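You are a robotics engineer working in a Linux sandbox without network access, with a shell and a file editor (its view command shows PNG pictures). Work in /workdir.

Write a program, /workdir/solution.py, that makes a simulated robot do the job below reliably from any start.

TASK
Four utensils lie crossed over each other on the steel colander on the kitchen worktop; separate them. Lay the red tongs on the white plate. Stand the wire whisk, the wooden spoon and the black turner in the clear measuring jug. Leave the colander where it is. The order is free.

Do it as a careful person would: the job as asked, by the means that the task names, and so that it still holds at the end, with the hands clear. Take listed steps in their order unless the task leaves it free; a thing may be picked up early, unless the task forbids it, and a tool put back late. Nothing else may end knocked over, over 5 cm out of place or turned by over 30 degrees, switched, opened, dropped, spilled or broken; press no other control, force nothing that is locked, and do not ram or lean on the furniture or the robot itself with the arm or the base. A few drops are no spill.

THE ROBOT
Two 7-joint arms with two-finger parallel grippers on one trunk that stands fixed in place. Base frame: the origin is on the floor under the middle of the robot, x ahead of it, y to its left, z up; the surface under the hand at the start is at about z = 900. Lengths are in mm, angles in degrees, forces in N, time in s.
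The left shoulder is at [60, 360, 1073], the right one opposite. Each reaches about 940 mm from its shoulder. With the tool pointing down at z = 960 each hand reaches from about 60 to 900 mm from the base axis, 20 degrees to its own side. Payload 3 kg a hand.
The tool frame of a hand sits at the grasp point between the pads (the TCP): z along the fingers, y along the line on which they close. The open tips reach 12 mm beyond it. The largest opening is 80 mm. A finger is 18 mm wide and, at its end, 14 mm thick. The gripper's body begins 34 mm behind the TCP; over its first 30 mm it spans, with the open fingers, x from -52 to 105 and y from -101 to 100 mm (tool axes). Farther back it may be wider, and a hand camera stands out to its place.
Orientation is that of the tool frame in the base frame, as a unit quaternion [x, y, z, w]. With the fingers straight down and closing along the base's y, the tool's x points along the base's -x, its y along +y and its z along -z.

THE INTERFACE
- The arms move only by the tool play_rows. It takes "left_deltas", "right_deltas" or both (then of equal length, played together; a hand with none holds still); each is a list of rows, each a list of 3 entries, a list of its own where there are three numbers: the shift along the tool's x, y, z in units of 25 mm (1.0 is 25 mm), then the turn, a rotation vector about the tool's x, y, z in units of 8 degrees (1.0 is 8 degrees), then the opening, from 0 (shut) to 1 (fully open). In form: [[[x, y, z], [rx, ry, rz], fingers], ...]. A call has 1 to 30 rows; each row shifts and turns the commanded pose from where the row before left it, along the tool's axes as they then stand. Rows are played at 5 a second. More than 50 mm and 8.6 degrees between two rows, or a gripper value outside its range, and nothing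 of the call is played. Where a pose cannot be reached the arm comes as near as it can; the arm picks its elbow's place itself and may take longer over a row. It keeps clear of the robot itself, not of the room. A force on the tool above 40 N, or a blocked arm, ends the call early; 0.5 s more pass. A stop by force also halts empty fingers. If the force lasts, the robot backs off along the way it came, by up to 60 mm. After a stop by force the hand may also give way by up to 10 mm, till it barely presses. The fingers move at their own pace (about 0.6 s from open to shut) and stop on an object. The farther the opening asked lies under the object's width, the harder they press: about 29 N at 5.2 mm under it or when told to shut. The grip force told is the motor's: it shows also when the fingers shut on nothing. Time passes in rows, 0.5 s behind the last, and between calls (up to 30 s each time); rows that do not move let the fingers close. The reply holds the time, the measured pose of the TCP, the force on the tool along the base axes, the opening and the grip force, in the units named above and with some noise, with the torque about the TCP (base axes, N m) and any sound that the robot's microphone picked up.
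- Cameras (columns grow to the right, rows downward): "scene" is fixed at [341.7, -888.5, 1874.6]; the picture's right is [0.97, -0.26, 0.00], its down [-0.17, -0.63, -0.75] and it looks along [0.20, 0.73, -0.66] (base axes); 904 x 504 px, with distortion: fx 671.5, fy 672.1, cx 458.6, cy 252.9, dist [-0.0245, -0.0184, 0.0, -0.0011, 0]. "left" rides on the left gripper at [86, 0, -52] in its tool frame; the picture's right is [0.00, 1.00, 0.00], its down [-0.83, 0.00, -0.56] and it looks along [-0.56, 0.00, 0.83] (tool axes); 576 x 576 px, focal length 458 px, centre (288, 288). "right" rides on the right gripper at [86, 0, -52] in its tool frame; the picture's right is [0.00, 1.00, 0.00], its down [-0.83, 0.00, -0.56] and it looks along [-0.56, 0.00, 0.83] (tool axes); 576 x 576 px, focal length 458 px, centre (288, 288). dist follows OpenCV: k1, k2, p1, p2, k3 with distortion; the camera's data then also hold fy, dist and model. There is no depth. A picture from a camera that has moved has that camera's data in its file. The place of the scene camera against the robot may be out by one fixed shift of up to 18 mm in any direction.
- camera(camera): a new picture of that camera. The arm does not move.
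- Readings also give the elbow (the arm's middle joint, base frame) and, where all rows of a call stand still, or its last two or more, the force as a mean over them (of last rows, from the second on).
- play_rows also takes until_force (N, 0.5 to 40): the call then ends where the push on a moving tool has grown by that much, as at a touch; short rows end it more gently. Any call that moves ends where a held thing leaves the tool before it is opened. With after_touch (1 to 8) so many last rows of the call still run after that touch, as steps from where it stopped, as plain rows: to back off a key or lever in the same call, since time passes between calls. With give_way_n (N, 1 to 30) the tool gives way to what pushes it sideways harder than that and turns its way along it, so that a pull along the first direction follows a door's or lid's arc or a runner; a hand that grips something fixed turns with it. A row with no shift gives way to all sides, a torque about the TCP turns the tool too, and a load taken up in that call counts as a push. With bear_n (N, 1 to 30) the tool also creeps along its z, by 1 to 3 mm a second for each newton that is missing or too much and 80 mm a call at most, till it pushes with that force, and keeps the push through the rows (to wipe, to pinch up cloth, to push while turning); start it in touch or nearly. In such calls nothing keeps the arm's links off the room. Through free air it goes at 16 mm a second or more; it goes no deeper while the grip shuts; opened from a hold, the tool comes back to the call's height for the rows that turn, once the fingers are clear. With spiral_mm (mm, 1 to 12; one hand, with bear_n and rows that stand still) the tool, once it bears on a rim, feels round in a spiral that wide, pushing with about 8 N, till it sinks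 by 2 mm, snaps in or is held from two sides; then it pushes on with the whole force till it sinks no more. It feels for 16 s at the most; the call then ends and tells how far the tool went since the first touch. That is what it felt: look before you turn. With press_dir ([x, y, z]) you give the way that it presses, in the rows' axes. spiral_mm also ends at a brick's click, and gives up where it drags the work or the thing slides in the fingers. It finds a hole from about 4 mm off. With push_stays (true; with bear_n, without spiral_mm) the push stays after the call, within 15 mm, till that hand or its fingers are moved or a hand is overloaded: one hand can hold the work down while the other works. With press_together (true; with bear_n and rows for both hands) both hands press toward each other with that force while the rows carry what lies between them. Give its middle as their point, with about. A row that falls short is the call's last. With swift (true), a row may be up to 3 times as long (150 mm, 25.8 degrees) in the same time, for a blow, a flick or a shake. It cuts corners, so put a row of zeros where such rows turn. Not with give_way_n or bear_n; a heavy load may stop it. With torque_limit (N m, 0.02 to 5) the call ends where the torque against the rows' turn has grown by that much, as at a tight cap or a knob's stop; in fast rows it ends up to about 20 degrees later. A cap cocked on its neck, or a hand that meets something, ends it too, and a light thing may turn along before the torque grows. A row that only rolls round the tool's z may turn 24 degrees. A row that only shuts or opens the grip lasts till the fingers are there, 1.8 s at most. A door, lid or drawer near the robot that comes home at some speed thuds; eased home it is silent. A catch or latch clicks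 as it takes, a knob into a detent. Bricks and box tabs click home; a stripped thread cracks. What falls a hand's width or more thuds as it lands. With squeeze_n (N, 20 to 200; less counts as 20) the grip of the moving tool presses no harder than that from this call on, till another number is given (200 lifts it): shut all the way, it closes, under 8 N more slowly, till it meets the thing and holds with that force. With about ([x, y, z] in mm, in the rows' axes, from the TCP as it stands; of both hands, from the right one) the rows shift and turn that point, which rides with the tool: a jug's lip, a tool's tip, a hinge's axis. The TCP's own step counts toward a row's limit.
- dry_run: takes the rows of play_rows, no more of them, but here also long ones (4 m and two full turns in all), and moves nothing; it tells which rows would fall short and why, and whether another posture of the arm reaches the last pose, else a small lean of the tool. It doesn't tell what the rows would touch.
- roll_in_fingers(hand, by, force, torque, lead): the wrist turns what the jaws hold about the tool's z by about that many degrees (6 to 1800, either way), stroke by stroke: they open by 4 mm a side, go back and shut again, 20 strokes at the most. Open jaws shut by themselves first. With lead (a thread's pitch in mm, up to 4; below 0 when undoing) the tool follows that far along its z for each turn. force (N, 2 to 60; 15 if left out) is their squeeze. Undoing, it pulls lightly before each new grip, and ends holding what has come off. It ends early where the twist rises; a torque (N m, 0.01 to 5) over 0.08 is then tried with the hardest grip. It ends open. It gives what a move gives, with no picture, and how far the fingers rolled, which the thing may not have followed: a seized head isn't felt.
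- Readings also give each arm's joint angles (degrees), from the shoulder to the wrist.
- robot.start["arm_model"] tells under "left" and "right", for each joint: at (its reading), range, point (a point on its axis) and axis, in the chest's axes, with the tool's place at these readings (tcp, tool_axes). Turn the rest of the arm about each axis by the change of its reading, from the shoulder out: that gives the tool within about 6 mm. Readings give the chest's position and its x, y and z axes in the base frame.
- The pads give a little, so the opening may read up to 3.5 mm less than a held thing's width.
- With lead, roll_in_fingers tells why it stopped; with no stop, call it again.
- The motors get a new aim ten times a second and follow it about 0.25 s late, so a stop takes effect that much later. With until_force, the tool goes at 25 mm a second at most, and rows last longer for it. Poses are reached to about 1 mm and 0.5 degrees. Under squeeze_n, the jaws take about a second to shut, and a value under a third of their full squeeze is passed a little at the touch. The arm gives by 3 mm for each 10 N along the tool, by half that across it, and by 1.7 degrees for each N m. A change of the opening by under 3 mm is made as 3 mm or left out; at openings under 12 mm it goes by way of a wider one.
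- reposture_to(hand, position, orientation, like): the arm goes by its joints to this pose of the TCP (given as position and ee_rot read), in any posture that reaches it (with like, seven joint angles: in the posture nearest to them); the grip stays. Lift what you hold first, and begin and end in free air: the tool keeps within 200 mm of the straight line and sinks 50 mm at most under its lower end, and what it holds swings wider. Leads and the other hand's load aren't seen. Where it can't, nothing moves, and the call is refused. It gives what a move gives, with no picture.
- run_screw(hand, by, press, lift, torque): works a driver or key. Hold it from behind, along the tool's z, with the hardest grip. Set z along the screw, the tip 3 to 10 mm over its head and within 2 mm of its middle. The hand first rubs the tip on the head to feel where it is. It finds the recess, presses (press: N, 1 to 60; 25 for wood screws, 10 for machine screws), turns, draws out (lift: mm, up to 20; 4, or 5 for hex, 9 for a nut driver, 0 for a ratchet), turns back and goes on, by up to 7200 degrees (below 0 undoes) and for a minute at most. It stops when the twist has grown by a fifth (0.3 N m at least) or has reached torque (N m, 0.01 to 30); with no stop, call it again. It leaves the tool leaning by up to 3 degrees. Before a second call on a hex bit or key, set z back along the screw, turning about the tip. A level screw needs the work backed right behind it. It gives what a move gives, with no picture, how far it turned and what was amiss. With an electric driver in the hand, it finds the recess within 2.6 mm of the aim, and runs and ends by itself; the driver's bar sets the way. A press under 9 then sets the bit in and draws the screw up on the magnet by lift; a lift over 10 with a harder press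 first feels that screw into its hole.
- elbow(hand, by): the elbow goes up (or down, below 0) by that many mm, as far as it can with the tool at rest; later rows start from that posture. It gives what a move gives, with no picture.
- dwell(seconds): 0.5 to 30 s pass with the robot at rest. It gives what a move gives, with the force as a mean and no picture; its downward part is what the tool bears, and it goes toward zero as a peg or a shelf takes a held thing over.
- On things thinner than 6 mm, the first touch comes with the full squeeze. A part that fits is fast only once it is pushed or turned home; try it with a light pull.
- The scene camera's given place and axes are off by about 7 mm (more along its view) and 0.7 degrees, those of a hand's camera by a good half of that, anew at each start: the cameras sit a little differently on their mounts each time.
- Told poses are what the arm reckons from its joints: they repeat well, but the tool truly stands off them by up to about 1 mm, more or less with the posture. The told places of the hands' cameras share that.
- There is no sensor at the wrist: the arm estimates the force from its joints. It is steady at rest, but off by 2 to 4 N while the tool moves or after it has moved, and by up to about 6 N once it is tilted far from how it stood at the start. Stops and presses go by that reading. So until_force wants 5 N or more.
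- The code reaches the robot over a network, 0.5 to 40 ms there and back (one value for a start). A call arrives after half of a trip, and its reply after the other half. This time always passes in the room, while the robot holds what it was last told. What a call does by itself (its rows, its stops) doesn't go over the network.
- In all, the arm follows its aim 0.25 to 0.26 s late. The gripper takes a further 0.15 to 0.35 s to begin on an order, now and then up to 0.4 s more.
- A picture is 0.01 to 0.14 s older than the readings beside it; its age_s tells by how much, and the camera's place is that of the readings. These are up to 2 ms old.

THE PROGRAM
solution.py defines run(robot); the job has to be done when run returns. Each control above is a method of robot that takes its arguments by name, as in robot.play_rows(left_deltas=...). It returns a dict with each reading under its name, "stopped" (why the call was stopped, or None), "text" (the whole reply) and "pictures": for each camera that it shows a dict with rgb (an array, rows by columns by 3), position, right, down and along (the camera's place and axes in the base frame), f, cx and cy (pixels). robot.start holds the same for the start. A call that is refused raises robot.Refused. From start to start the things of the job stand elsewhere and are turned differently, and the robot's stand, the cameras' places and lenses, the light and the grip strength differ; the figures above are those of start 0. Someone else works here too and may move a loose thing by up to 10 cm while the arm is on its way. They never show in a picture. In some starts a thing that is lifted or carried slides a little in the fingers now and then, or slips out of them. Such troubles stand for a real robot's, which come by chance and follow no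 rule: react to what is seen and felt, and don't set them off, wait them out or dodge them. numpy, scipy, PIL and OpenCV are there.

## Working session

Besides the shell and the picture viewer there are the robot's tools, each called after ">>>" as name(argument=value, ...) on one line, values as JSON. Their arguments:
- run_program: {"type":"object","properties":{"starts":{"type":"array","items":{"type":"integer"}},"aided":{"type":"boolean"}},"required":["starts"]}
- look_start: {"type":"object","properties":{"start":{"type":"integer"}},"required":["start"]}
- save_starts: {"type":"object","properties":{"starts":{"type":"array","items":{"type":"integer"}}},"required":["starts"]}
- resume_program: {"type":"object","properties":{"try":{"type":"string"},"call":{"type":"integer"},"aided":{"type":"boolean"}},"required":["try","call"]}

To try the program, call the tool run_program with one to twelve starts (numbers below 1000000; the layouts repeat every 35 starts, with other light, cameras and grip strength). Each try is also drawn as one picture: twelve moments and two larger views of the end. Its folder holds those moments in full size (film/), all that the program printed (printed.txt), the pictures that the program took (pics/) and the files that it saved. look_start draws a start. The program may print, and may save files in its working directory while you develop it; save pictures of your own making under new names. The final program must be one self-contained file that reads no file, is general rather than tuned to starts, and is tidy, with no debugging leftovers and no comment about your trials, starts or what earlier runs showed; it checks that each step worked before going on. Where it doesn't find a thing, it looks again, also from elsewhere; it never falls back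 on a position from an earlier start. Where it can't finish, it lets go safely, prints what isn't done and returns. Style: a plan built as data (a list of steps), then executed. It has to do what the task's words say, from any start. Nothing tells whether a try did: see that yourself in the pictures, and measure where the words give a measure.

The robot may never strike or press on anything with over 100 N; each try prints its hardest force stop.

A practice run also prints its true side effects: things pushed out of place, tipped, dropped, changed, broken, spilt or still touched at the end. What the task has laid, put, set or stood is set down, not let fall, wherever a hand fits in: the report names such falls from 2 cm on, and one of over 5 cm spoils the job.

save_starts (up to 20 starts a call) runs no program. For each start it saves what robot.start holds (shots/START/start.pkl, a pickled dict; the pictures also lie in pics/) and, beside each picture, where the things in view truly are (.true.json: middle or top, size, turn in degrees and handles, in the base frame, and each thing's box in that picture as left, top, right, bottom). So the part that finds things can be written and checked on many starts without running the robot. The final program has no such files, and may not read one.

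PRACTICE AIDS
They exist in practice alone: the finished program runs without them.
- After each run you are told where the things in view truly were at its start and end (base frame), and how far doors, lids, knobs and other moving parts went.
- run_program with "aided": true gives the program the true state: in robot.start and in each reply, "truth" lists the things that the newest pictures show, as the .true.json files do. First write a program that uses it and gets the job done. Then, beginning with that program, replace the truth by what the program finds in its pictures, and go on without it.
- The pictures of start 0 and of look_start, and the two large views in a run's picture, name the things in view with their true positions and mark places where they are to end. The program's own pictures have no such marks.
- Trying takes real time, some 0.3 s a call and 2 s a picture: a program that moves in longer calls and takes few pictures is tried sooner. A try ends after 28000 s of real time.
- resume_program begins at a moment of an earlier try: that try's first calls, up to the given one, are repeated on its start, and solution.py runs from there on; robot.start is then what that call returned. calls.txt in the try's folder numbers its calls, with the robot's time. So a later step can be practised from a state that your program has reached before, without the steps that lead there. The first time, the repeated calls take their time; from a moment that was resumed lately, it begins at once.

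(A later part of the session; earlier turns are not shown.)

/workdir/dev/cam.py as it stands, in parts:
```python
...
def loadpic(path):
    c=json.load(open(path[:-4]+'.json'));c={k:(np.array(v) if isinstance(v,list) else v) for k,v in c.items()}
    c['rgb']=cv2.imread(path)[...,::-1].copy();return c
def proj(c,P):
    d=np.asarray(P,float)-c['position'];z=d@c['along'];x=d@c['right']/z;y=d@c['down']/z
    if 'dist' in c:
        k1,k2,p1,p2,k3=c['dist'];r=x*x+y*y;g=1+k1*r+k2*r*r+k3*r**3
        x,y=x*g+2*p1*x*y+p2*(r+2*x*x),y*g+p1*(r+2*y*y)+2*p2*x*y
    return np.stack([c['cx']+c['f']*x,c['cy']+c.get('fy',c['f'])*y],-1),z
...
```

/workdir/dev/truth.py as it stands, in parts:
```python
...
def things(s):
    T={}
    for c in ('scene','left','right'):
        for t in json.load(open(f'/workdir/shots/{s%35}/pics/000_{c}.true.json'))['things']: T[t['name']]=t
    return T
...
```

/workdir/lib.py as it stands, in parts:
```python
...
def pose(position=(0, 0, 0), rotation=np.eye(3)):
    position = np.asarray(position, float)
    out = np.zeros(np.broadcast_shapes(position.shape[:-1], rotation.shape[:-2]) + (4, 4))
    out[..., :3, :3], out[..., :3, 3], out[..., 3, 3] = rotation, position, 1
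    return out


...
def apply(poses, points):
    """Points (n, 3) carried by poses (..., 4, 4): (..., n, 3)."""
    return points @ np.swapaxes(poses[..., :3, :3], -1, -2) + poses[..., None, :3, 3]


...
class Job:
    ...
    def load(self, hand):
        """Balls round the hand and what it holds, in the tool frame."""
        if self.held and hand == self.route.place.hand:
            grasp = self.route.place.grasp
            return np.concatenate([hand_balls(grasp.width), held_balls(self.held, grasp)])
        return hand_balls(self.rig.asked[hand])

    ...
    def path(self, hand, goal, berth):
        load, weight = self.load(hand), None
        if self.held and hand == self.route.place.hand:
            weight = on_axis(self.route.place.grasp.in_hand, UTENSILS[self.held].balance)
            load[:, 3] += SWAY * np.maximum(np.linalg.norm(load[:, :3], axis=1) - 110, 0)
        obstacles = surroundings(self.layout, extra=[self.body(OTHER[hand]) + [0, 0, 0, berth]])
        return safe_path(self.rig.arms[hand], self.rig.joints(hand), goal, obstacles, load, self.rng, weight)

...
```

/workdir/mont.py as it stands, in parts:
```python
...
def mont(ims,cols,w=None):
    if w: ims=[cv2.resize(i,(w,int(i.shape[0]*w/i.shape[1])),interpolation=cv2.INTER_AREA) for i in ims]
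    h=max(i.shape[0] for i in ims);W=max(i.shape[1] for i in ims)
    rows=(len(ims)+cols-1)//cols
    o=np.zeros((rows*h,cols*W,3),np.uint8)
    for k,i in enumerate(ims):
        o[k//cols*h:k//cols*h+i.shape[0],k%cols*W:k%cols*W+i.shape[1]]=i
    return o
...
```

```bash
cd /workdir && cat dev/aided.py dev/truth.py dev/cam.py showlooks.py digest.py build.py
```

```text
import sys, time, pickle, json, copy
exec(open('/workdir/dev/truth.py').read())
np.set_printoptions(precision=0, suppress=True, linewidth=170)
SHORT = {**NAMES, 'colander': 'colander', 'measuring jug': 'jug', 'dinner plate': 'plate'}
LOG = open('log.txt', 'w')
def log(*a): print(*a, file=LOG, flush=True)
def tl(r):
    t = r.get('truth') or []
    return {x['name']: x for x in (t if isinstance(t, list) else t['things']) if x['name'] in SHORT}
def desc(v):
    g = inverse(v.grasp.in_hand); z = g[:3, 2]
    return f"{v.hand[0]}{g[0,3]:.0f}p{np.degrees(np.arcsin(z[0])):.0f}r{np.degrees(np.arctan2(z[1],-z[2])):.0f}:{v.cost:.1f}"

class Spy:
    """Wraps the robot: logs calls and what the truth says has moved."""
    def __init__(self, robot):
        self._r, self.start, self.Refused = robot, robot.start, robot.Refused
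        self.T, self.shown, self.n, self.job, self.now, self.inhand = tl(robot.start), {}, 0, None, robot.start, None
        self.shown = dict(self.T)
    def __getattr__(self, name):
        def call(**kw):
            self.n += 1
            try: r = getattr(self._r, name)(**kw)
            except self.Refused as e:
                log(f'  #{self.n} REFUSED', e, kw.get('hand'), np.array(kw.get('like', [])), *[np.array(self.now[h + '_joint angles']) for h in HANDS]); raise
            if 'left_position' in r: self.now = r
            if r.get('stopped'): log(f'  #{self.n} STOPPED', r['stopped'])
            if 'microphone' in r['text'] or 'sound' in r['text']: log(f'  #{self.n} SOUND', [l for l in r['text'].split('\n') if 'sound' in l or 'microphone' in l])
            self.fresh = tl(r); self.T.update(self.fresh)
            held = self.job and self.job.held
            for k, t in self.fresh.items():
                if SHORT[k] == held:
                    h = self.job.route.place.hand
                    tool = pose(self.now[h + '_position'], Rotation.from_quat(self.now[h + '_ee_rot']).as_matrix())
                    p = apply(inverse(tool), np.array([t['handles'][0], t['centre']]))
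                    if self.inhand is None or np.abs(p - self.inhand).max() > 3:
                        log(f'  #{self.n} t{self.now["time"]:.0f} inhand {held}', p.ravel(), 'w', self.now[h + '_grip_width']); self.inhand = p
                    self.shown[k] = t
                elif k not in self.shown or np.abs(np.subtract(t['centre'], self.shown[k]['centre'])).max() > 2.5:
                    log(f'  #{self.n} t{self.now["time"]:.0f} {name} moved {SHORT[k]}', self.shown.get(k, {}).get('centre'), '->', t['centre'], 'z', t['foot_top_z'], 'yaw', t['yaw'],
                        'tcp', *[np.array(self.now[h + '_position']) for h in HANDS]); self.shown[k] = t
            if not held: self.inhand = None
            return r
        return call

class TruthEyes:
    def __init__(self, rig, layout):
        self.rig, self.layout, self.records = rig, layout, []
        T = rig.robot.T
        self.s = min(range(35), key=lambda k: sum(np.abs(np.subtract(things(k)[n]['centre'], T[n]['centre'])).sum() for n in T if n in things(k)))
        rig.robot.T.update({k: v for k, v in things(self.s).items() if k in SHORT and k not in T})
    def find_kitchen(self): self.layout.kitchen = true_kitchen(self.s, pose, turn)
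    def look(self, held=None):
        spy = self.rig.robot; calls = {}; before = copy.deepcopy(self.layout.things)
        for c in ('left', 'right', 'scene'):
            spy.camera(camera=c); calls[c] = spy.n
        fill(self.layout, spy.T, pose, turn); truth = copy.deepcopy(self.layout.things); out = None
        for n in UTENSILS:
            if n in before and n != 'tongs' and angle_between(before[n][:3, 0], UP) < 60: self.layout.things[n] = realigned(before[n], self.layout.things[n])
        if held:
            out = inverse(self.rig.tool(held[0])) @ self.layout.things.pop(held[1])
            if held[1] == 'tongs': out = held[2]
        self.records.append(dict(calls=calls, held=held, before=before, truth=truth, raw=copy.deepcopy(spy.T), now={k: v for k, v in self.rig.now.items() if k not in ('pictures', 'truth', 'arm_model')},
                                 step=sys._getframe(1).f_code.co_name, s=self.s, asked=dict(self.rig.asked)))
        pickle.dump(self.records, open('looks.pkl', 'wb'))
        return out

def spy_on(job_class):
    def wrap(name):
        inner = getattr(job_class, name)
        def outer(self, *a, **k):
            spy = self.rig.robot; spy.job = self; t0 = time.process_time()
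            log(f'#{spy.n} t{spy.now["time"]:.0f} {name}', *a)
            try: return inner(self, *a, **k)
            except Trouble as e: log('  TROUBLE', e); raise
            finally:
                if name in ('prepare', 'choose_place') and self.route: log('  route', desc(self.route.pick), self.route.places.where, f'{self.route.place.cost:.1f} cpu {time.process_time()-t0:.0f}')
                if name == 'take': log('  width', self.rig.width(self.route.pick.hand), 'of', self.route.pick.grasp.width)
        setattr(job_class, name, outer)
    for n in ('survey', 'prepare', 'take', 'put', 'inspect', 'recover', 'choose_place'): wrap(n)
spy_on(Job)
Eyes = TruthEyes
plain_run = run
def run(robot):
    pickle.dump({k: v for k, v in robot.start.items()}, open('start.pkl', 'wb'))
    t0 = time.time()
    try: plain_run(Spy(robot))
    finally: log('real', round(time.time() - t0), 'cpu', round(time.process_time()))
import json,pickle,numpy as np
NAMES={'tongs':'tongs','whisk':'whisk','wooden spoon':'spoon','turner':'turner'}
def things(s):
    T={}
    for c in ('scene','left','right'):
        for t in json.load(open(f'/workdir/shots/{s%35}/pics/000_{c}.true.json'))['things']: T[t['name']]=t
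    return T
OFF={1:(150,-100),13:(150,-100),28:(100,-100),31:(100,-100),32:(100,-50)}
def true_kitchen(s,pose,turn):
    T=things(s);s%=35
    if s==18: 
        R=turn('z',45);return pose(np.array([591,642,0])+R@[1030-722,382-136,0],R)
    if s in OFF: return pose((1030+OFF[s][0],382+OFF[s][1],0))
    for n,r in {'microwave door':(722,136),'hood light switch':(725,-280),'microwave power dial':(694,-89),'microwave timer dial':(694,-89)}.items():
        if n in T: return pose((1030+T[n]['centre'][0]-r[0],382+T[n]['centre'][1]-r[1],0))
def true_utensil(t,pose,turn):
    n=NAMES[t['name']];c=np.array(t['centre']);h=np.array(t['handles'][0])
    if n=='tongs':
        R=turn('ZY',t['yaw'],1.5);return pose(h-R[:,0]*129,R)
    x=c-h+[0,0,{'whisk':0,'spoon':-1,'turner':1}[n]];x/=np.linalg.norm(x)
    if n=='whisk' and abs(x[2])<0.5: x=turn('ZY',t['yaw'],-np.degrees(np.arcsin(x[2])))[:,0]
    y=np.cross([0,0,1],x);y/=np.linalg.norm(y);R=np.column_stack([x,y,np.cross(x,y)])
    return pose(h-x*{'whisk':65,'spoon':90,'turner':58}[n],R)
def fill(L,T,pose,turn):
    if 'colander' in T: L.things['colander']=pose(T['colander']['centre'][:2]+[0],turn('z',T['colander']['yaw']))
    if 'measuring jug' in T:
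        R=turn('z',T['measuring jug']['yaw']);L.things['jug']=pose(np.array(T['measuring jug']['centre'][:2]+[0])-15*R[:,0],R)
    if 'dinner plate' in T: L.things['plate']=pose(T['dinner plate']['centre'][:2]+[0])
    for k,n in NAMES.items():
        if k in T: L.things[n]=true_utensil(T[k],pose,turn)
    return L
import json,cv2,numpy as np
def loadpic(path):
    c=json.load(open(path[:-4]+'.json'));c={k:(np.array(v) if isinstance(v,list) else v) for k,v in c.items()}
    c['rgb']=cv2.imread(path)[...,::-1].copy();return c
def proj(c,P):
    d=np.asarray(P,float)-c['position'];z=d@c['along'];x=d@c['right']/z;y=d@c['down']/z
    if 'dist' in c:
        k1,k2,p1,p2,k3=c['dist'];r=x*x+y*y;g=1+k1*r+k2*r*r+k3*r**3
        x,y=x*g+2*p1*x*y+p2*(r+2*x*x),y*g+p1*(r+2*y*y)+2*p2*x*y
    return np.stack([c['cx']+c['f']*x,c['cy']+c.get('fy',c['f'])*y],-1),z
def ray(c,u,v):
    x,y=(u-c['cx'])/c['f'],(v-c['cy'])/c.get('fy',c['f'])
    if 'dist' in c:
        x,y=cv2.undistortPoints(np.array([[[x,y]]],float),np.eye(3),c['dist'])[0,0]
    d=c['along']+x*c['right']+y*c['down'];return d/np.linalg.norm(d)
def tri(obs):
    A=np.zeros((3,3));b=np.zeros(3)
    for c,u,v in obs:
        d=ray(c,u,v);M=np.eye(3)-np.outer(d,d);A+=M;b+=M@c['position']
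    p=np.linalg.solve(A,b);return p.round(1),[np.round(np.linalg.norm(proj(c,p)[0]-[u,v]),1).item() for c,u,v in obs]
def onz(c,u,v,z):
    d=ray(c,u,v);return (c['position']+d*(z-c['position'][2])/d[2]).round(1)
def ortho(c,x0,x1,y0,y1,z,res=1.):
    X,Y=np.meshgrid(np.arange(x1,x0,-res),np.arange(y1,y0,-res),indexing='ij')
    uv,d=proj(c,np.stack([X,Y,np.full_like(X,z)],-1));uv[d<1]=-9
    return cv2.remap(c['rgb'],uv[...,0].astype('f4'),uv[...,1].astype('f4'),cv2.INTER_LINEAR)
import sys,pickle,cv2,glob,numpy as np
from mont import mont
d=sys.argv[1];R=pickle.load(open(f'runs/{d}/looks.pkl','rb'));ims=[];F=sorted(glob.glob(f'runs/{d}/pics/*.png'),key=lambda f:int(f.split('/')[-1].split('_')[0]))[3:]
if len(sys.argv)==2: print(*[f"{i}:{r['calls']['scene']}{r['step'][:3]}" for i,r in enumerate(R)]);sys.exit()
for i in map(int,sys.argv[2:]):
    r=R[i];row=[]
    for f in F[3*i:3*i+3]:
        im=cv2.imread(f);im=cv2.resize(im,(400,400),interpolation=cv2.INTER_AREA) if 'scene' not in f else cv2.resize(im[60:,280:760],(432,400))
        cv2.putText(im,f"{i} {r['step']} {f.split('/')[-1][:5]}",(3,14),0,0.5,(0,255,0),1);row.append(im)
    ims.append(np.hstack(row))
cv2.imwrite('v/a.png',mont(ims,1 if len(ims)<4 else 2,None if len(ims)<4 else 990))
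import sys,re,glob
# short digest of logs: troubles, unexpected moves, in-hand changes
for d in sorted(glob.glob(f'runs/{sys.argv[1]}_*')):
    if len(sys.argv)>2 and d.split('start')[-1] not in sys.argv[2:]: continue
    out=[];cur=None;act=None;first=None
    for l in open(d+'/log.txt'):
        l=l.rstrip();m=re.match(r'#(\d+) t\d+ (\w+) ?(\w*)',l)
        if m:
            act=m[2];cur=m[3] or cur
            if act=='take': first=None
            if act in('recover','choose_place'): out.append(f'{act[:3]}#{m[1]}')
            continue
        if 'route' in l: w=l.split();out.append(f'\n  {cur[:2]} {w[1]}>{w[2][:2]}')
        elif 'width' in l: out.append('w'+l.split()[1])
        elif 'inhand' in l:
            v=[float(x) for x in re.search(r'\[(.*)\]',l)[1].split()]
            if first is None: first=v
            else: out.append(f"slide{l.split()[0]}({v[0]-first[0]:.0f},{v[1]-first[1]:.0f},{v[2]-first[2]:.0f})")
        elif 'moved' in l:
            m=re.search(r'(#\d+) \S+ \S+ moved (\w+) (\[.*?\]|None) -> (\[.*?\])',l)
            if m[3]=='None': continue
            a,b=eval(m[3]),eval(m[4]);dl=[round(y-x) for x,y in zip(a,b)]
            if m[2]!=cur or max(map(abs,dl))>36 or dl[2]<-24: out.append(f'{m[2][:2].upper()}{m[1]}{dl}'.replace(' ',''))
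        elif l.startswith('real'): out.append('\n  '+l)
        else: out.append(l.strip()[:110])
    print(d[5:],*out)
import glob,sys
def source(upto='p9'):
    return ''.join(open(f).read() for f in sorted(glob.glob('/workdir/src/p*.py')) if f.split('/')[-1][:2]<=upto)
if __name__=='__main__':
    s=source()
    for extra in sys.argv[1:]: s+='\n\n'+open(extra).read()
    open('/workdir/solution.py','w').write(s.rstrip()+'\n'); open('/workdir/lib.py','w').write(source())
```

```bash
cd /workdir && for s in 53 57 62; do echo == $s; grep -v "^#" runs/007_start$s/log.txt | grep -v -e inhand | cut -c1-190 | grep -v "moved" | head -30; done; grep -n "moved" runs/007_start53/log.txt | cut -c1-150 | head -70 | tail -45; cat mont.py t2.py; ls runs
```

```text
== 53
  route l95p-30r0:0.5 plate 0.8 cpu 2
  width 13.6 of 29.95
  route l240p-10r-20:1.9 jug 2.1 cpu 12
  width 52.7 of 58
  route l240p-10r-20:1.9 jug 1.6 cpu 8
  route l181p0r20:0.3 jug 3.4 cpu 3
  width 9.9 of 12
  route l181p10r20:1.3 jug 4.4 cpu 2
  width 8.5 of 9.5
real 954 cpu 55
== 57
  route l185p-30r0:0.6 plate 0.8 cpu 2
  width 10.7 of 48.85
  route r240p-10r-40:2.2 jug 2.0 cpu 9
  width 54.2 of 58
  route r201p0r20:0.7 jug 5.1 cpu 4
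  width 9.7 of 12
  route r202p-10r40:7.7 jug 3.2 cpu 3
  width 7.2 of 9.5
  route r202p-10r40:7.7 jug 2.5 cpu 2
real 922 cpu 42
== 62
  route r75p30r0:0.8 plate 0.9 cpu 5
  width 14.5 of 25.75
  width 20.3 of 20
  route l190p0r0:0.6 jug 2.0 cpu 19
  width 40.3 of 44
  TROUBLE no hand can take the spoon now
  route l190p0r0:0.6 jug 2.0 cpu 4
  route l201p-40r-20:1.3 jug 3.1 cpu 3
  width 8.7 of 9.5
  route l182p-10r-40:5.0 jug 3.3 cpu 1
  width 11.0 of 12
real 1143 cpu 51
2:  #7 REFUSED it found no way there; nothing moved right [21. 27. 35. 52. -1. 78. 52.] [ 34.   3. -31.  99.   3.  87. -19.] [32. 12. 20. 68. -0. 89. 
6:  #33 t34 play_rows moved tongs [771.0, 537.0, 1048.0] -> [764.0, 550.0, 1048.0] z [1027.0, 1069.0] yaw -156.0 tcp [ 820.  583. 1051.] [ 711.  201. 
10:  #48 t47 play_rows moved tongs [502.0, 712.0, 939.0] -> [516.0, 710.0, 939.0] z [924.0, 954.0] yaw -93.0 tcp [503. 777. 940.] [ 711.  201. 1120.]
15:  #74 t83 play_rows moved whisk [819.0, 456.0, 1049.0] -> [816.0, 462.0, 1051.0] z [998.0, 1104.0] yaw -152.0 tcp [ 732.  418. 1064.] [ 765.  -76. 
21:  #97 t113 play_rows moved jug [639.0, 296.0, 972.0] -> [643.0, 296.0, 974.0] z [897.0, 1052.0] yaw -11.0 tcp [ 712.  312. 1113.] [ 765.  -76. 1241
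22:  #98 t114 play_rows moved whisk [657.0, 296.0, 1037.0] -> [649.0, 299.0, 1034.0] z [897.0, 1172.0] yaw 17.0 tcp [ 712.  312. 1113.] [ 765.  -76. 1
23:  #98 t114 play_rows moved jug [643.0, 296.0, 974.0] -> [639.0, 296.0, 972.0] z [900.0, 1045.0] yaw -11.0 tcp [ 712.  312. 1113.] [ 765.  -76. 1241
31:  #138 t162 play_rows moved spoon [626.0, 348.0, 1048.0] -> [647.0, 333.0, 1032.0] z [893.0, 1172.0] yaw 31.0 tcp [ 635.  356. 1077.] [ 639.   84. 
40:  #187 t231 play_rows moved whisk [649.0, 299.0, 1034.0] -> [646.0, 309.0, 1034.0] z [900.0, 1169.0] yaw 21.0 tcp [ 578.  258. 1086.] [ 470.  155. 
41:  #187 t231 play_rows moved spoon [647.0, 333.0, 1032.0] -> [644.0, 338.0, 1034.0] z [893.0, 1175.0] yaw 31.0 tcp [ 578.  258. 1086.] [ 470.  155. 
42:  #187 t231 play_rows moved turner [586.0, 264.0, 1061.0] -> [571.0, 282.0, 1043.0] z [893.0, 1193.0] yaw 174.0 tcp [ 578.  258. 1086.] [ 470.  155
import sys,cv2,numpy as np
def mont(ims,cols,w=None):
    if w: ims=[cv2.resize(i,(w,int(i.shape[0]*w/i.shape[1])),interpolation=cv2.INTER_AREA) for i in ims]
    h=max(i.shape[0] for i in ims);W=max(i.shape[1] for i in ims)
    rows=(len(ims)+cols-1)//cols
    o=np.zeros((rows*h,cols*W,3),np.uint8)
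    for k,i in enumerate(ims):
        o[k//cols*h:k//cols*h+i.shape[0],k%cols*W:k%cols*W+i.shape[1]]=i
    return o
if __name__=='__main__':
    out,cols,w=sys.argv[1],int(sys.argv[2]),int(sys.argv[3])
    ims=[]
    for f in sys.argv[4:]:
        i=cv2.imread(f); cv2.putText(i,'/'.join(f.split('/')[-3:]),(3,14),0,0.5,(0,255,0),1); ims.append(i)
    cv2.imwrite(out,mont(ims,cols,w or None))
import sys;sys.path.insert(0,'dev')
from cam import *
from mont import mont
def plane(c,o,a,b,ra,rb,res=0.5,step=20):
    A,B=np.meshgrid(np.arange(*ra,res),np.arange(rb[1],rb[0],-res))
    uv,d=proj(c,np.array(o)+A[...,None]*np.array(a)+B[...,None]*np.array(b));uv[d<1]=-9
    im=cv2.remap(c['rgb'],uv[...,0].astype('f4'),uv[...,1].astype('f4'),cv2.INTER_CUBIC)[...,::-1].copy()
    im=(255*(im/255)**0.75).astype('u1');g=im.copy()
    for x in range(-400,400,step):
        if ra[0]<=x<ra[1]: u=int((x-ra[0])/res);cv2.line(g,(u,0),(u,9999),(255,255,0),1);cv2.putText(im,str(x),(u+1,10),0,0.35,(255,0,0))
        if rb[0]<=x<rb[1]: v=int((rb[1]-x)/res);cv2.line(g,(0,v),(9999,v),(255,255,0),1);cv2.putText(im,str(x),(0,v-1),0,0.35,(255,0,0))
    return cv2.addWeighted(im,0.75,g,0.25,0)
if __name__=='__main__':
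    L=lambda n:loadpic(f'runs/004_start14/pics/{n}.png')
    a=plane(L('006_right'),(710,-90,1036),(1,0,0),(0,1,0),(-185,185),(-165,165),0.4)
    b=plane(L('022_right'),(584,-268,1045),(1,0,0),(0,1,0),(-130,90),(-80,80),0.5)
    c=plane(L('032_right'),(584,-268,900),(1,0,0),(0,0,1),(-130,90),(-20,165),0.5)
    d=plane(L('016_right'),(710,-90,900),(1,0,0),(0,0,1),(-180,180),(-20,200),0.6)
    e=plane(L('057_left'),(685,-90,900),(0,1,0),(0,0,1),(-180,180),(-20,200),0.6)
    o=np.zeros((830,1980,3),'u1')
    o[:a.shape[0],:a.shape[1]]=a;o[:b.shape[0],930:930+b.shape[1]]=b;o[400:400+c.shape[0],930:930+c.shape[1]]=c;o[:d.shape[0],1375:1375+d.shape[1]]=d;o[400:400+e.shape[0],1375:1375+e.shape[1]]=e
    cv2.imwrite('v/a.png',o)
003_start0
004_start14
005_start14
005_start17
006_start1
006_start14
006_start2
006_start34
007_start35
007_start36
007_start37
007_start38
007_start39
007_start44
007_start50
007_start53
007_start57
007_start62
```

```bash
cd /workdir && python3 showlooks.py 007_start35 && python3 showlooks.py 007_start35 0 1 2 3 4 5
```

```text
0:3sur 1:10sur 2:16sur 3:29tak 4:42aim 5:47aim 6:54put 7:61ins 8:78tak 9:90aim 10:96aim 11:101aim 12:108put 13:114ins 14:128tak 15:143aim 16:148aim 17:155put 18:161ins 19:173tak 20:186aim 21:191aim 22:198put 23:203ins
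```

View /workdir/v/a.png

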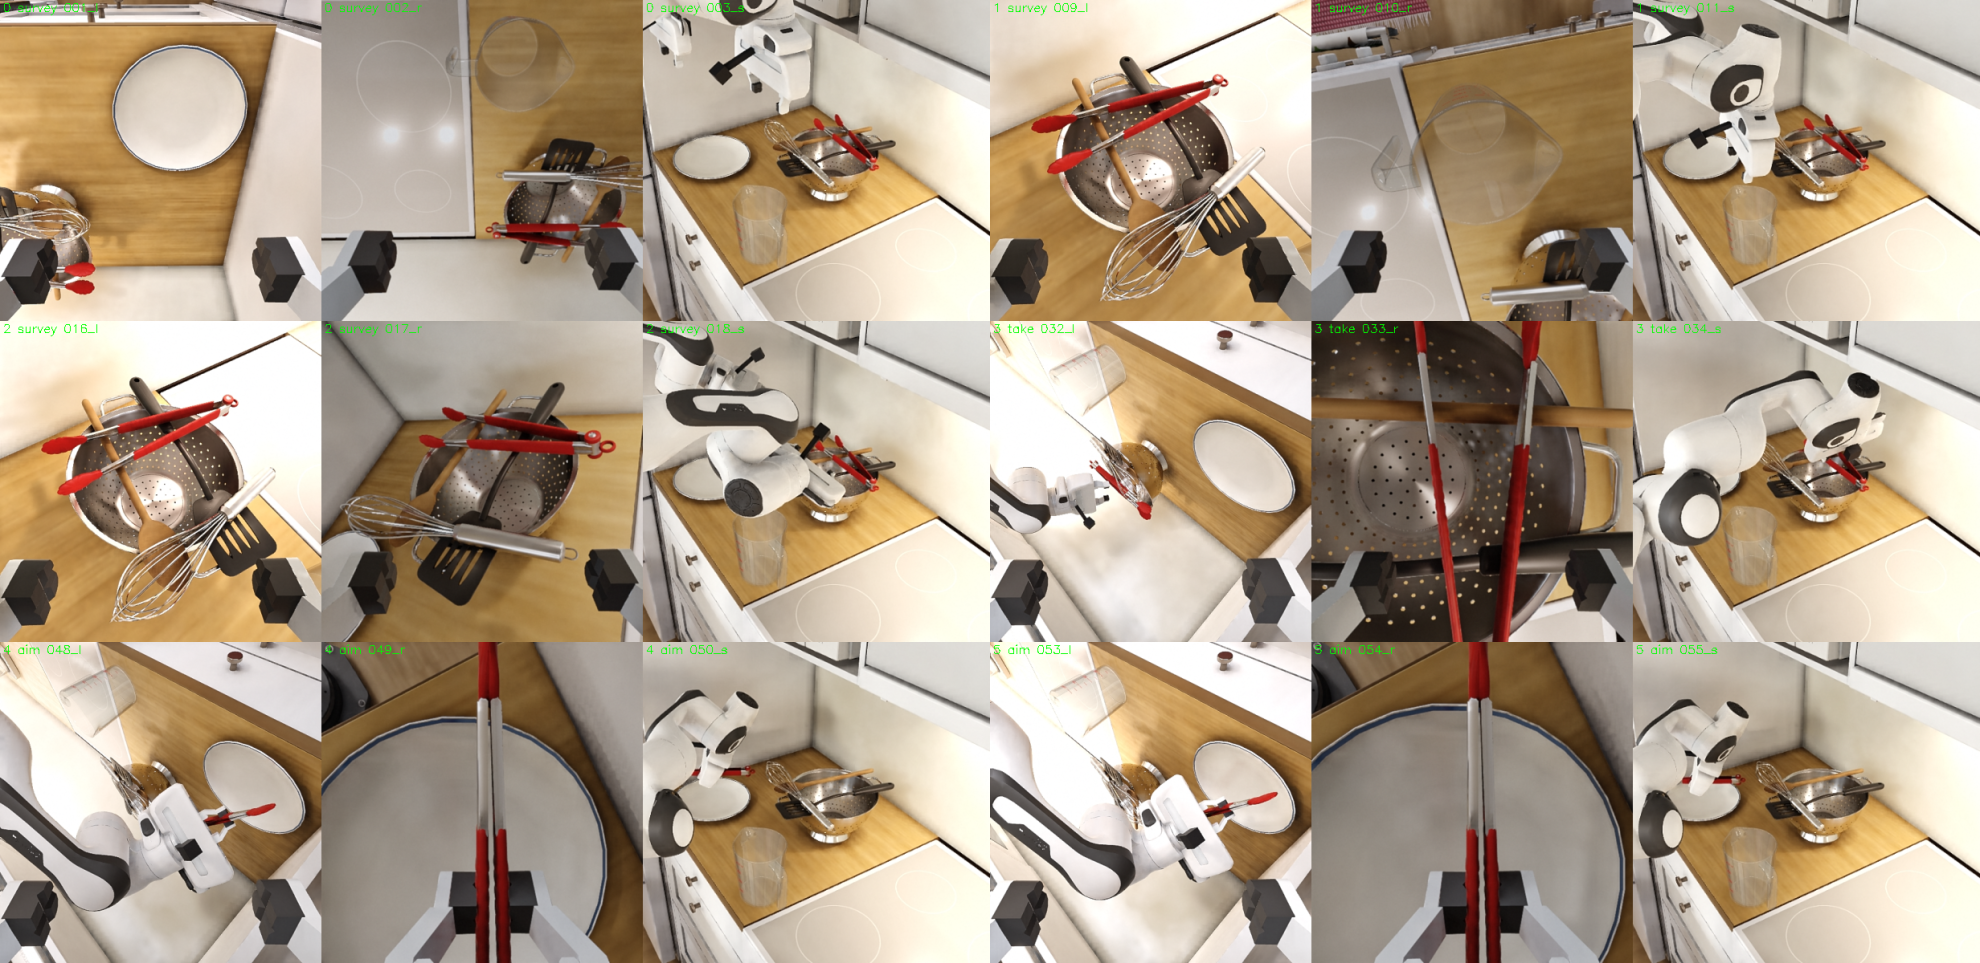

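View /workdir/start0/pics/000_scene.png

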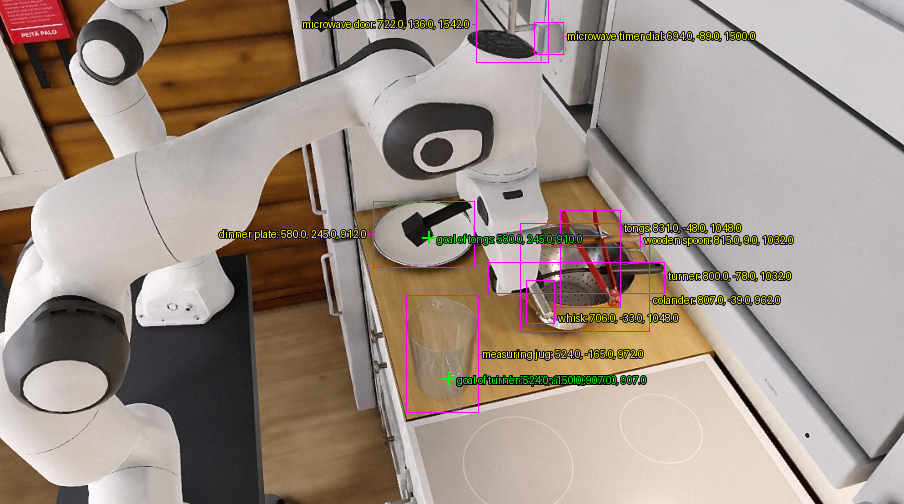

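```bash
cd /workdir && python3 showlooks.py 007_start35 8 9 11 13 15 16 18 21 22 23
```

```text
(no output)
```

View /workdir/v/a.png

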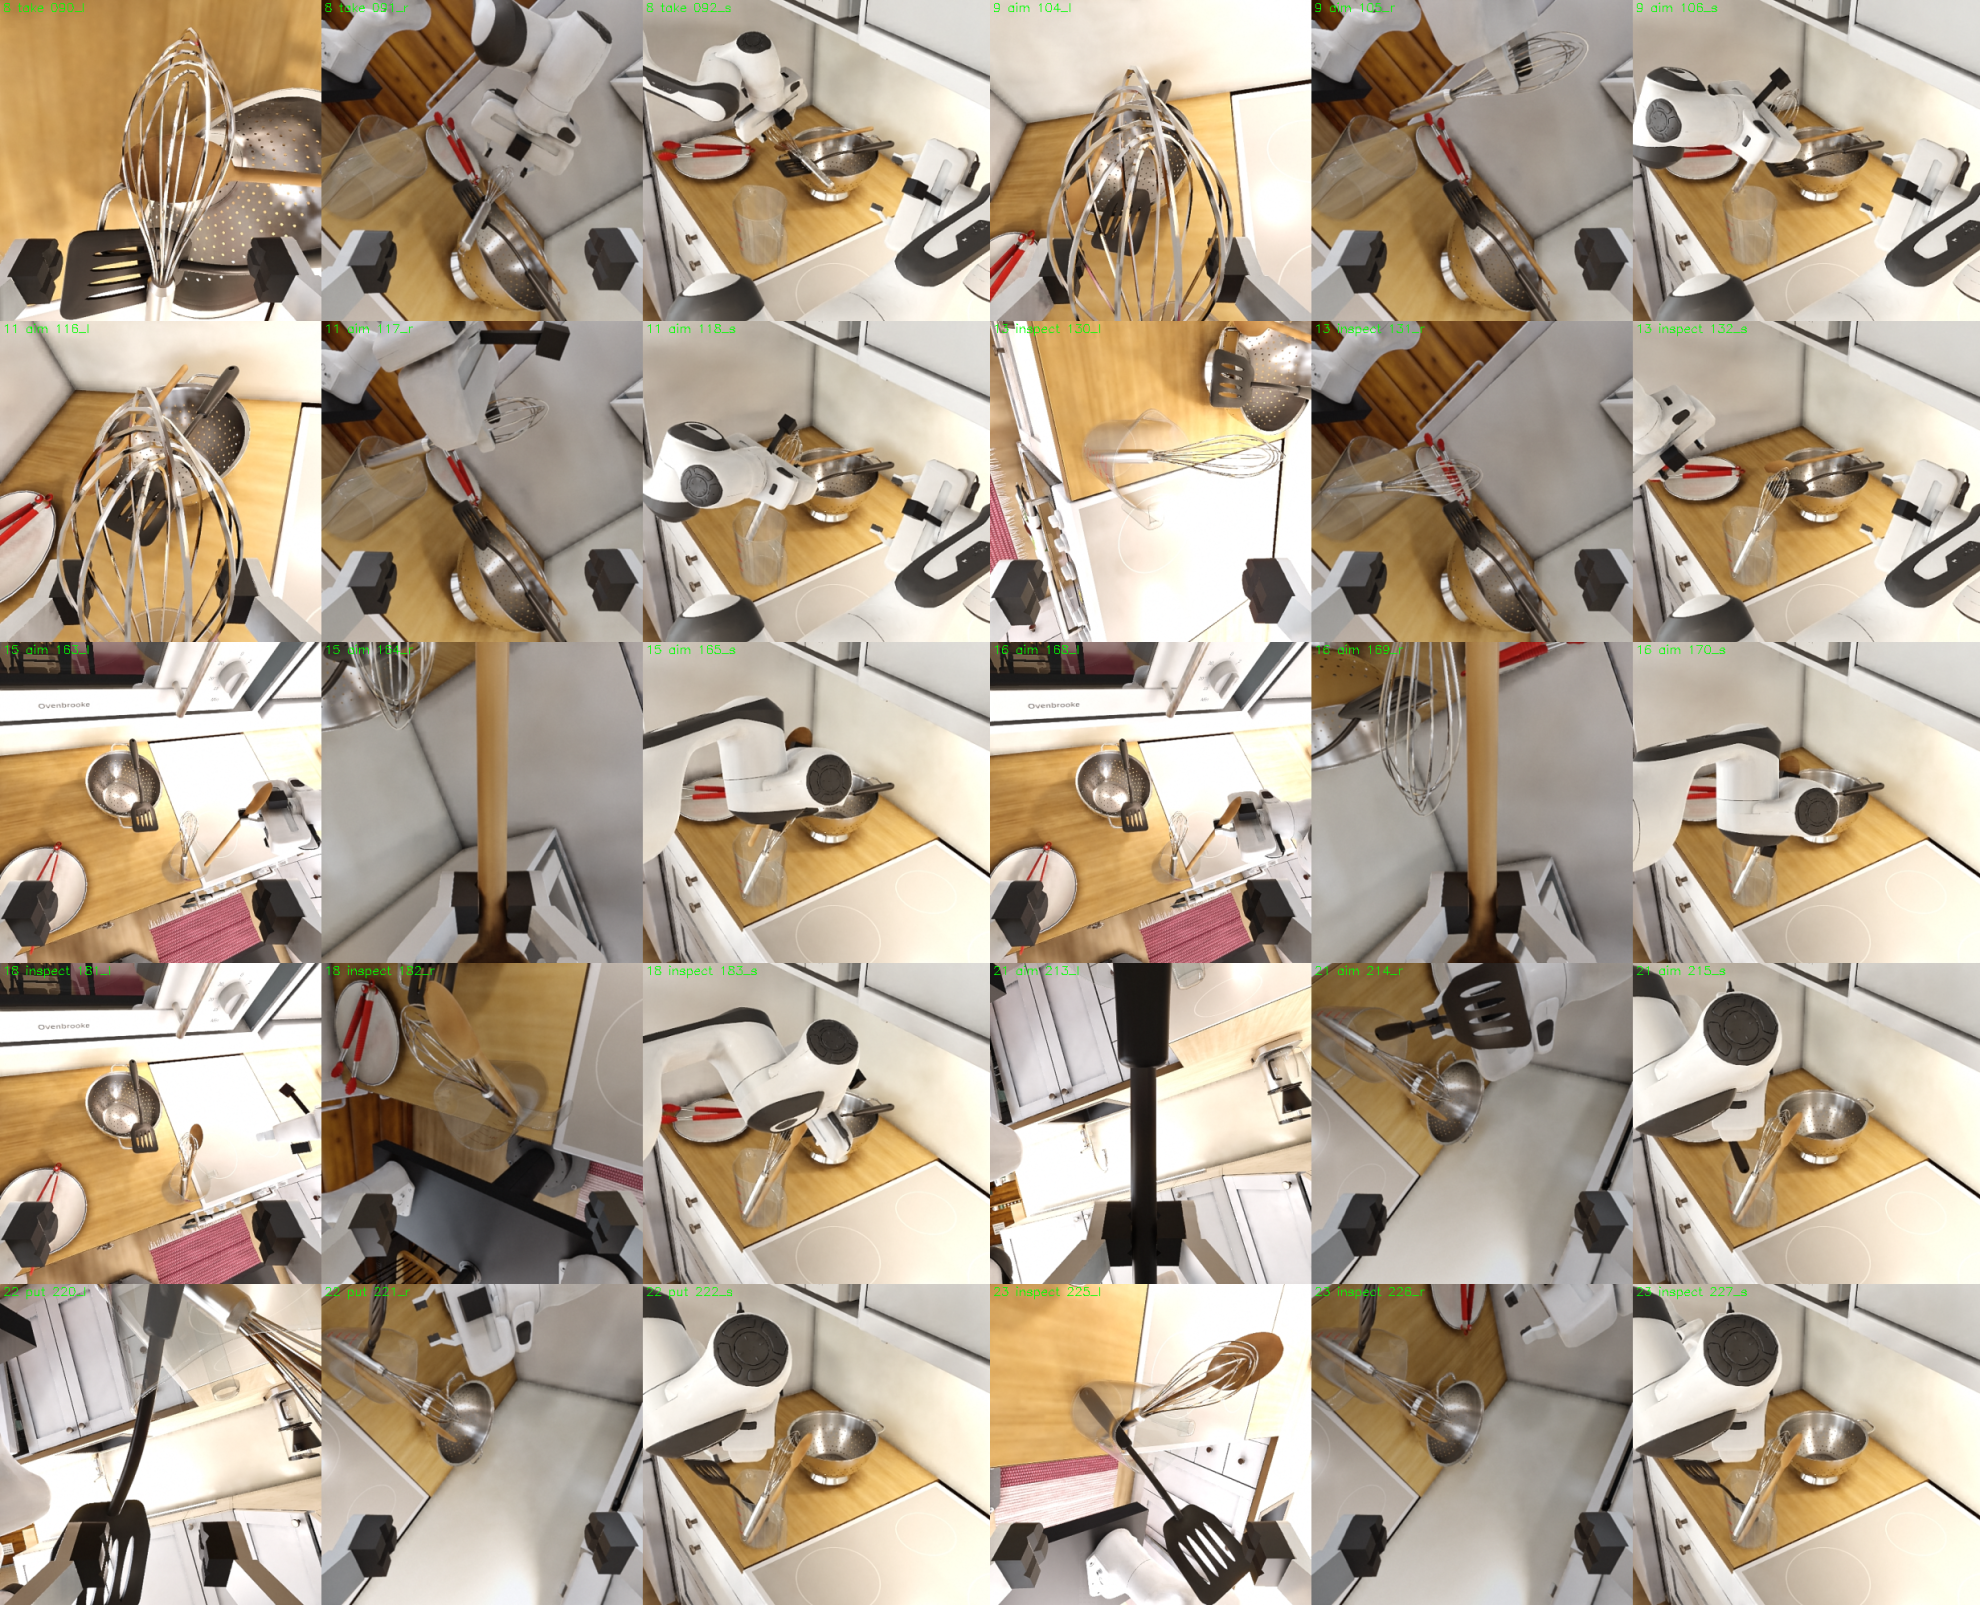

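```bash
cd /workdir
cat > dev/data.py <<'E'
import sys,glob,pickle,json,cv2,numpy as np
sys.path.insert(0,'/workdir');sys.path.insert(0,'/workdir/dev')
from cam import loadpic
RUNS=sorted(d.split('/')[-1] for d in glob.glob('/workdir/runs/00[67]_*'))
def files(d): return sorted(glob.glob(f'/workdir/runs/{d}/pics/*.png'),key=lambda f:int(f.split('/')[-1].split('_')[0]))
def records(d): return pickle.load(open(f'/workdir/runs/{d}/looks.pkl','rb'))
def start(d): return pickle.load(open(f'/workdir/runs/{d}/start.pkl','rb'))
def shot(s): return pickle.load(open(f'/workdir/shots/{s}/start.pkl','rb'))
def pictures(d,i):
    F=files(d)[3+3*i:6+3*i]
    return {f.split('_')[-1][:-4]:loadpic(f) for f in F}
E
python3 - <<'E'
import sys;sys.path.insert(0,'dev')
from data import *
for d in RUNS:
    R=records(d);print(d,len(R),len(files(d)),R[0]['s'])
S=start(RUNS[0]);print(S.keys());print({k:(v if k!='rgb' else v.shape) for k,v in S['pictures']['left'].items()});print({k:(v if k!='rgb' else v.shape) for k,v in S['pictures']['scene'].items()})
for s in range(0,37,3):
    P=shot(s)['pictures'];print(s,[round(P[c]['f'],1) for c in P],np.round(P['scene']['position']),P['left'].get('dist'),P['left']['cx'],P['left']['cy'])
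print(pictures(RUNS[0],2)['left'].keys())
E
```

```text
006_start1 47 144 1
006_start14 29 90 14
006_start2 44 135 2
006_start34 32 99 34
007_start35 24 75 0
007_start36 24 75 1
007_start37 25 78 2
007_start38 29 90 3
007_start39 26 81 4
007_start44 34 105 9
007_start50 24 75 15
007_start53 24 75 18
007_start57 24 75 22
007_start62 31 96 27
dict_keys(['stopped', 'text', 'time', 'left_position', 'left_ee_rot', 'left_force', 'left_moment', 'left_grip_width', 'left_finger_force', 'left_joint angles', 'left_elbow', 'right_position', 'right_ee_rot', 'right_force', 'right_moment', 'right_grip_width', 'right_finger_force', 'right_joint angles', 'right_elbow', 'chest position', 'chest axes', 'truth', 'pictures', 'arm_model'])
{'position': array([ 361.6,  186.9, 1327.9]), 'right': array([-2.e-04,  1.e+00,  1.e-03]), 'down': array([ 8.270e-01, -4.000e-04,  5.621e-01]), 'along': array([ 0.5621,  0.0009, -0.827 ]), 'f': 458.1, 'cx': 288.0, 'cy': 288.0, 'age_s': 0.028, 'rgb': (576, 576, 3)}
{'position': array([ 551.9, -975.6, 1808.2]), 'right': array([ 0.9795, -0.2016,  0.    ]), 'down': array([-0.1241, -0.603 , -0.788 ]), 'along': array([ 0.1588,  0.7719, -0.6156]), 'f': 671.5, 'cx': 458.6, 'cy': 252.9, 'fy': 672.1, 'dist': array([-0.0245, -0.0184,  0.    , -0.0011,  0.    ]), 'model': 'radial', 'age_s': 0.027, 'rgb': (504, 904, 3)}
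0 [671.5, 458.1, 458.1] [ 342. -888. 1875.] None 288.0 288.0
3 [633.7, 458.1, 458.1] [ 610. -593. 1776.] None 288.0 288.0
6 [671.5, 458.1, 458.1] [ 560. -978. 1900.] None 288.0 288.0
9 [671.5, 458.1, 458.1] [ 426. -639. 1561.] None 288.0 288.0
12 [671.5, 458.1, 458.1] [ 517. -562. 1654.] None 288.0 288.0
15 [671.5, 458.1, 458.1] [ 583. -754. 2081.] None 288.0 288.0
18 [671.5, 458.1, 458.1] [ 888. -128. 1717.] None 288.0 288.0
21 [618.2, 458.1, 458.1] [ 293. -567. 1546.] None 288.0 288.0
24 [671.5, 458.1, 458.1] [ 498. -970. 1901.] None 288.0 288.0
27 [626.3, 458.1, 458.1] [ 307. -646. 1611.] None 288.0 288.0
30 [671.5, 458.1, 458.1] [ 492. -732. 1580.] None 288.0 288.0
33 [671.5, 458.1, 458.1] [ 149. -516. 1644.] None 288.0 288.0
36 [659.8, 458.1, 458.1] [ 694. -602. 1729.] None 288.0 288.0
dict_keys(['position', 'right', 'down', 'along', 'f', 'cx', 'cy', 'age_s', 'rgb'])
```

```bash
cd /workdir && python3 - <<'E'
import sys;sys.path.insert(0,'dev')
from data import *
from mont import mont
ims=[]
for s in range(0,36):
    P=shot(s)['pictures']
    for c in ('left','right'):
        im=cv2.resize(P[c]['rgb'][...,::-1],(165,165),interpolation=cv2.INTER_AREA);cv2.putText(im,f'{s}{c[0]}',(2,12),0,0.45,(0,255,0),1);ims.append(im)
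cv2.imwrite('v/a.png',mont(ims,12))
E
```

```text
(no output)
```

View /workdir/v/a.png

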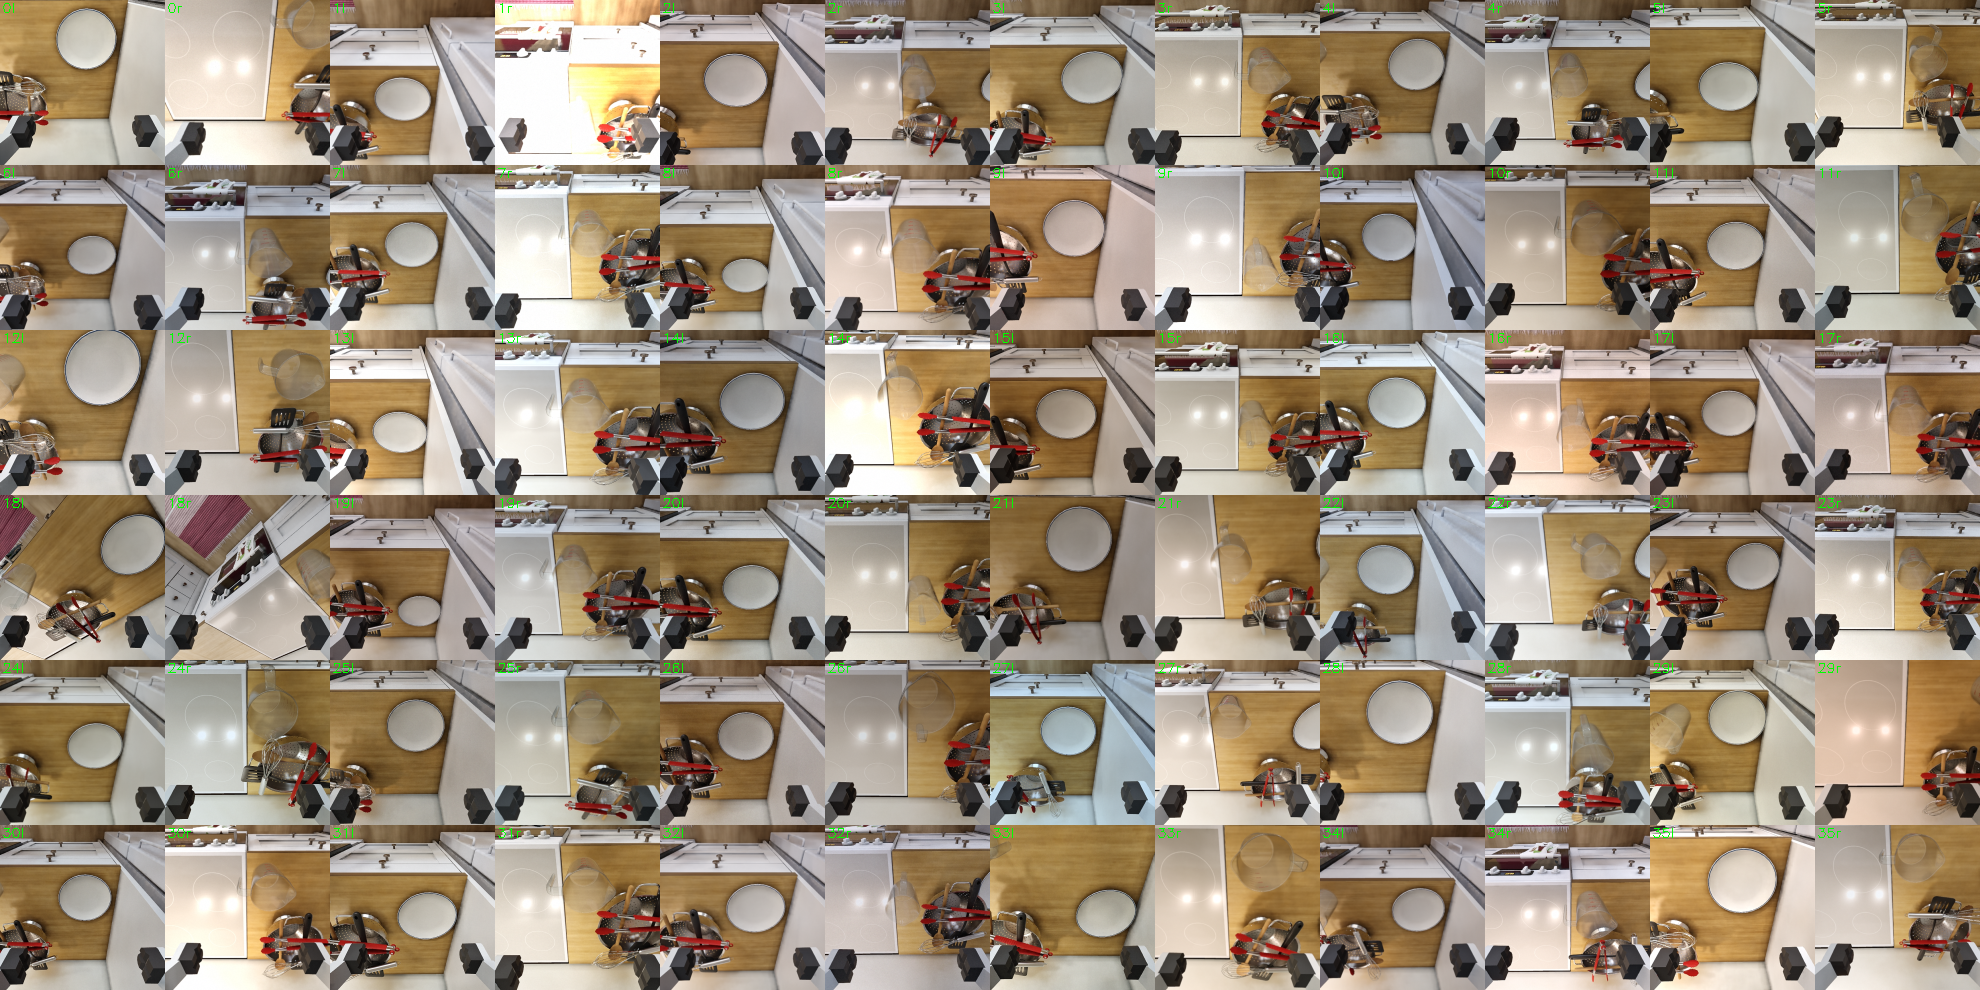

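```bash
cd /workdir && python3 - <<'E'
import sys;sys.path.insert(0,'dev')
from data import *
from mont import mont
from cam import *
from lib import *
ims=[]
for s,c in ((8,'left'),(35,'left'),(30,'right')):
    S=shot(s);P=S['pictures'][c]
    im=P['rgb'][380:,:,::-1];im=(255*(im/255)**0.6).astype('u1')
    im=cv2.resize(im,None,fx=3,fy=3,interpolation=cv2.INTER_CUBIC)
    T=pose(S[c+'_position'],Rotation.from_quat(S[c+'_ee_rot']).as_matrix())
    for x in (-9,9):
        for y in (-40,40,-54,54):
            for z in (-9,12):
                u=proj(P,apply(T,np.array([[x,y,z]],float)))[0][0]
                cv2.circle(im,(int(u[0]*3+1),int((u[1]-380)*3+1)),3,(0,0,255) if x>0 else (255,0,0),-1)
    ims.append(im)
cv2.imwrite('v/a.png',mont(ims,1))
E
```

```text
(no output)
```

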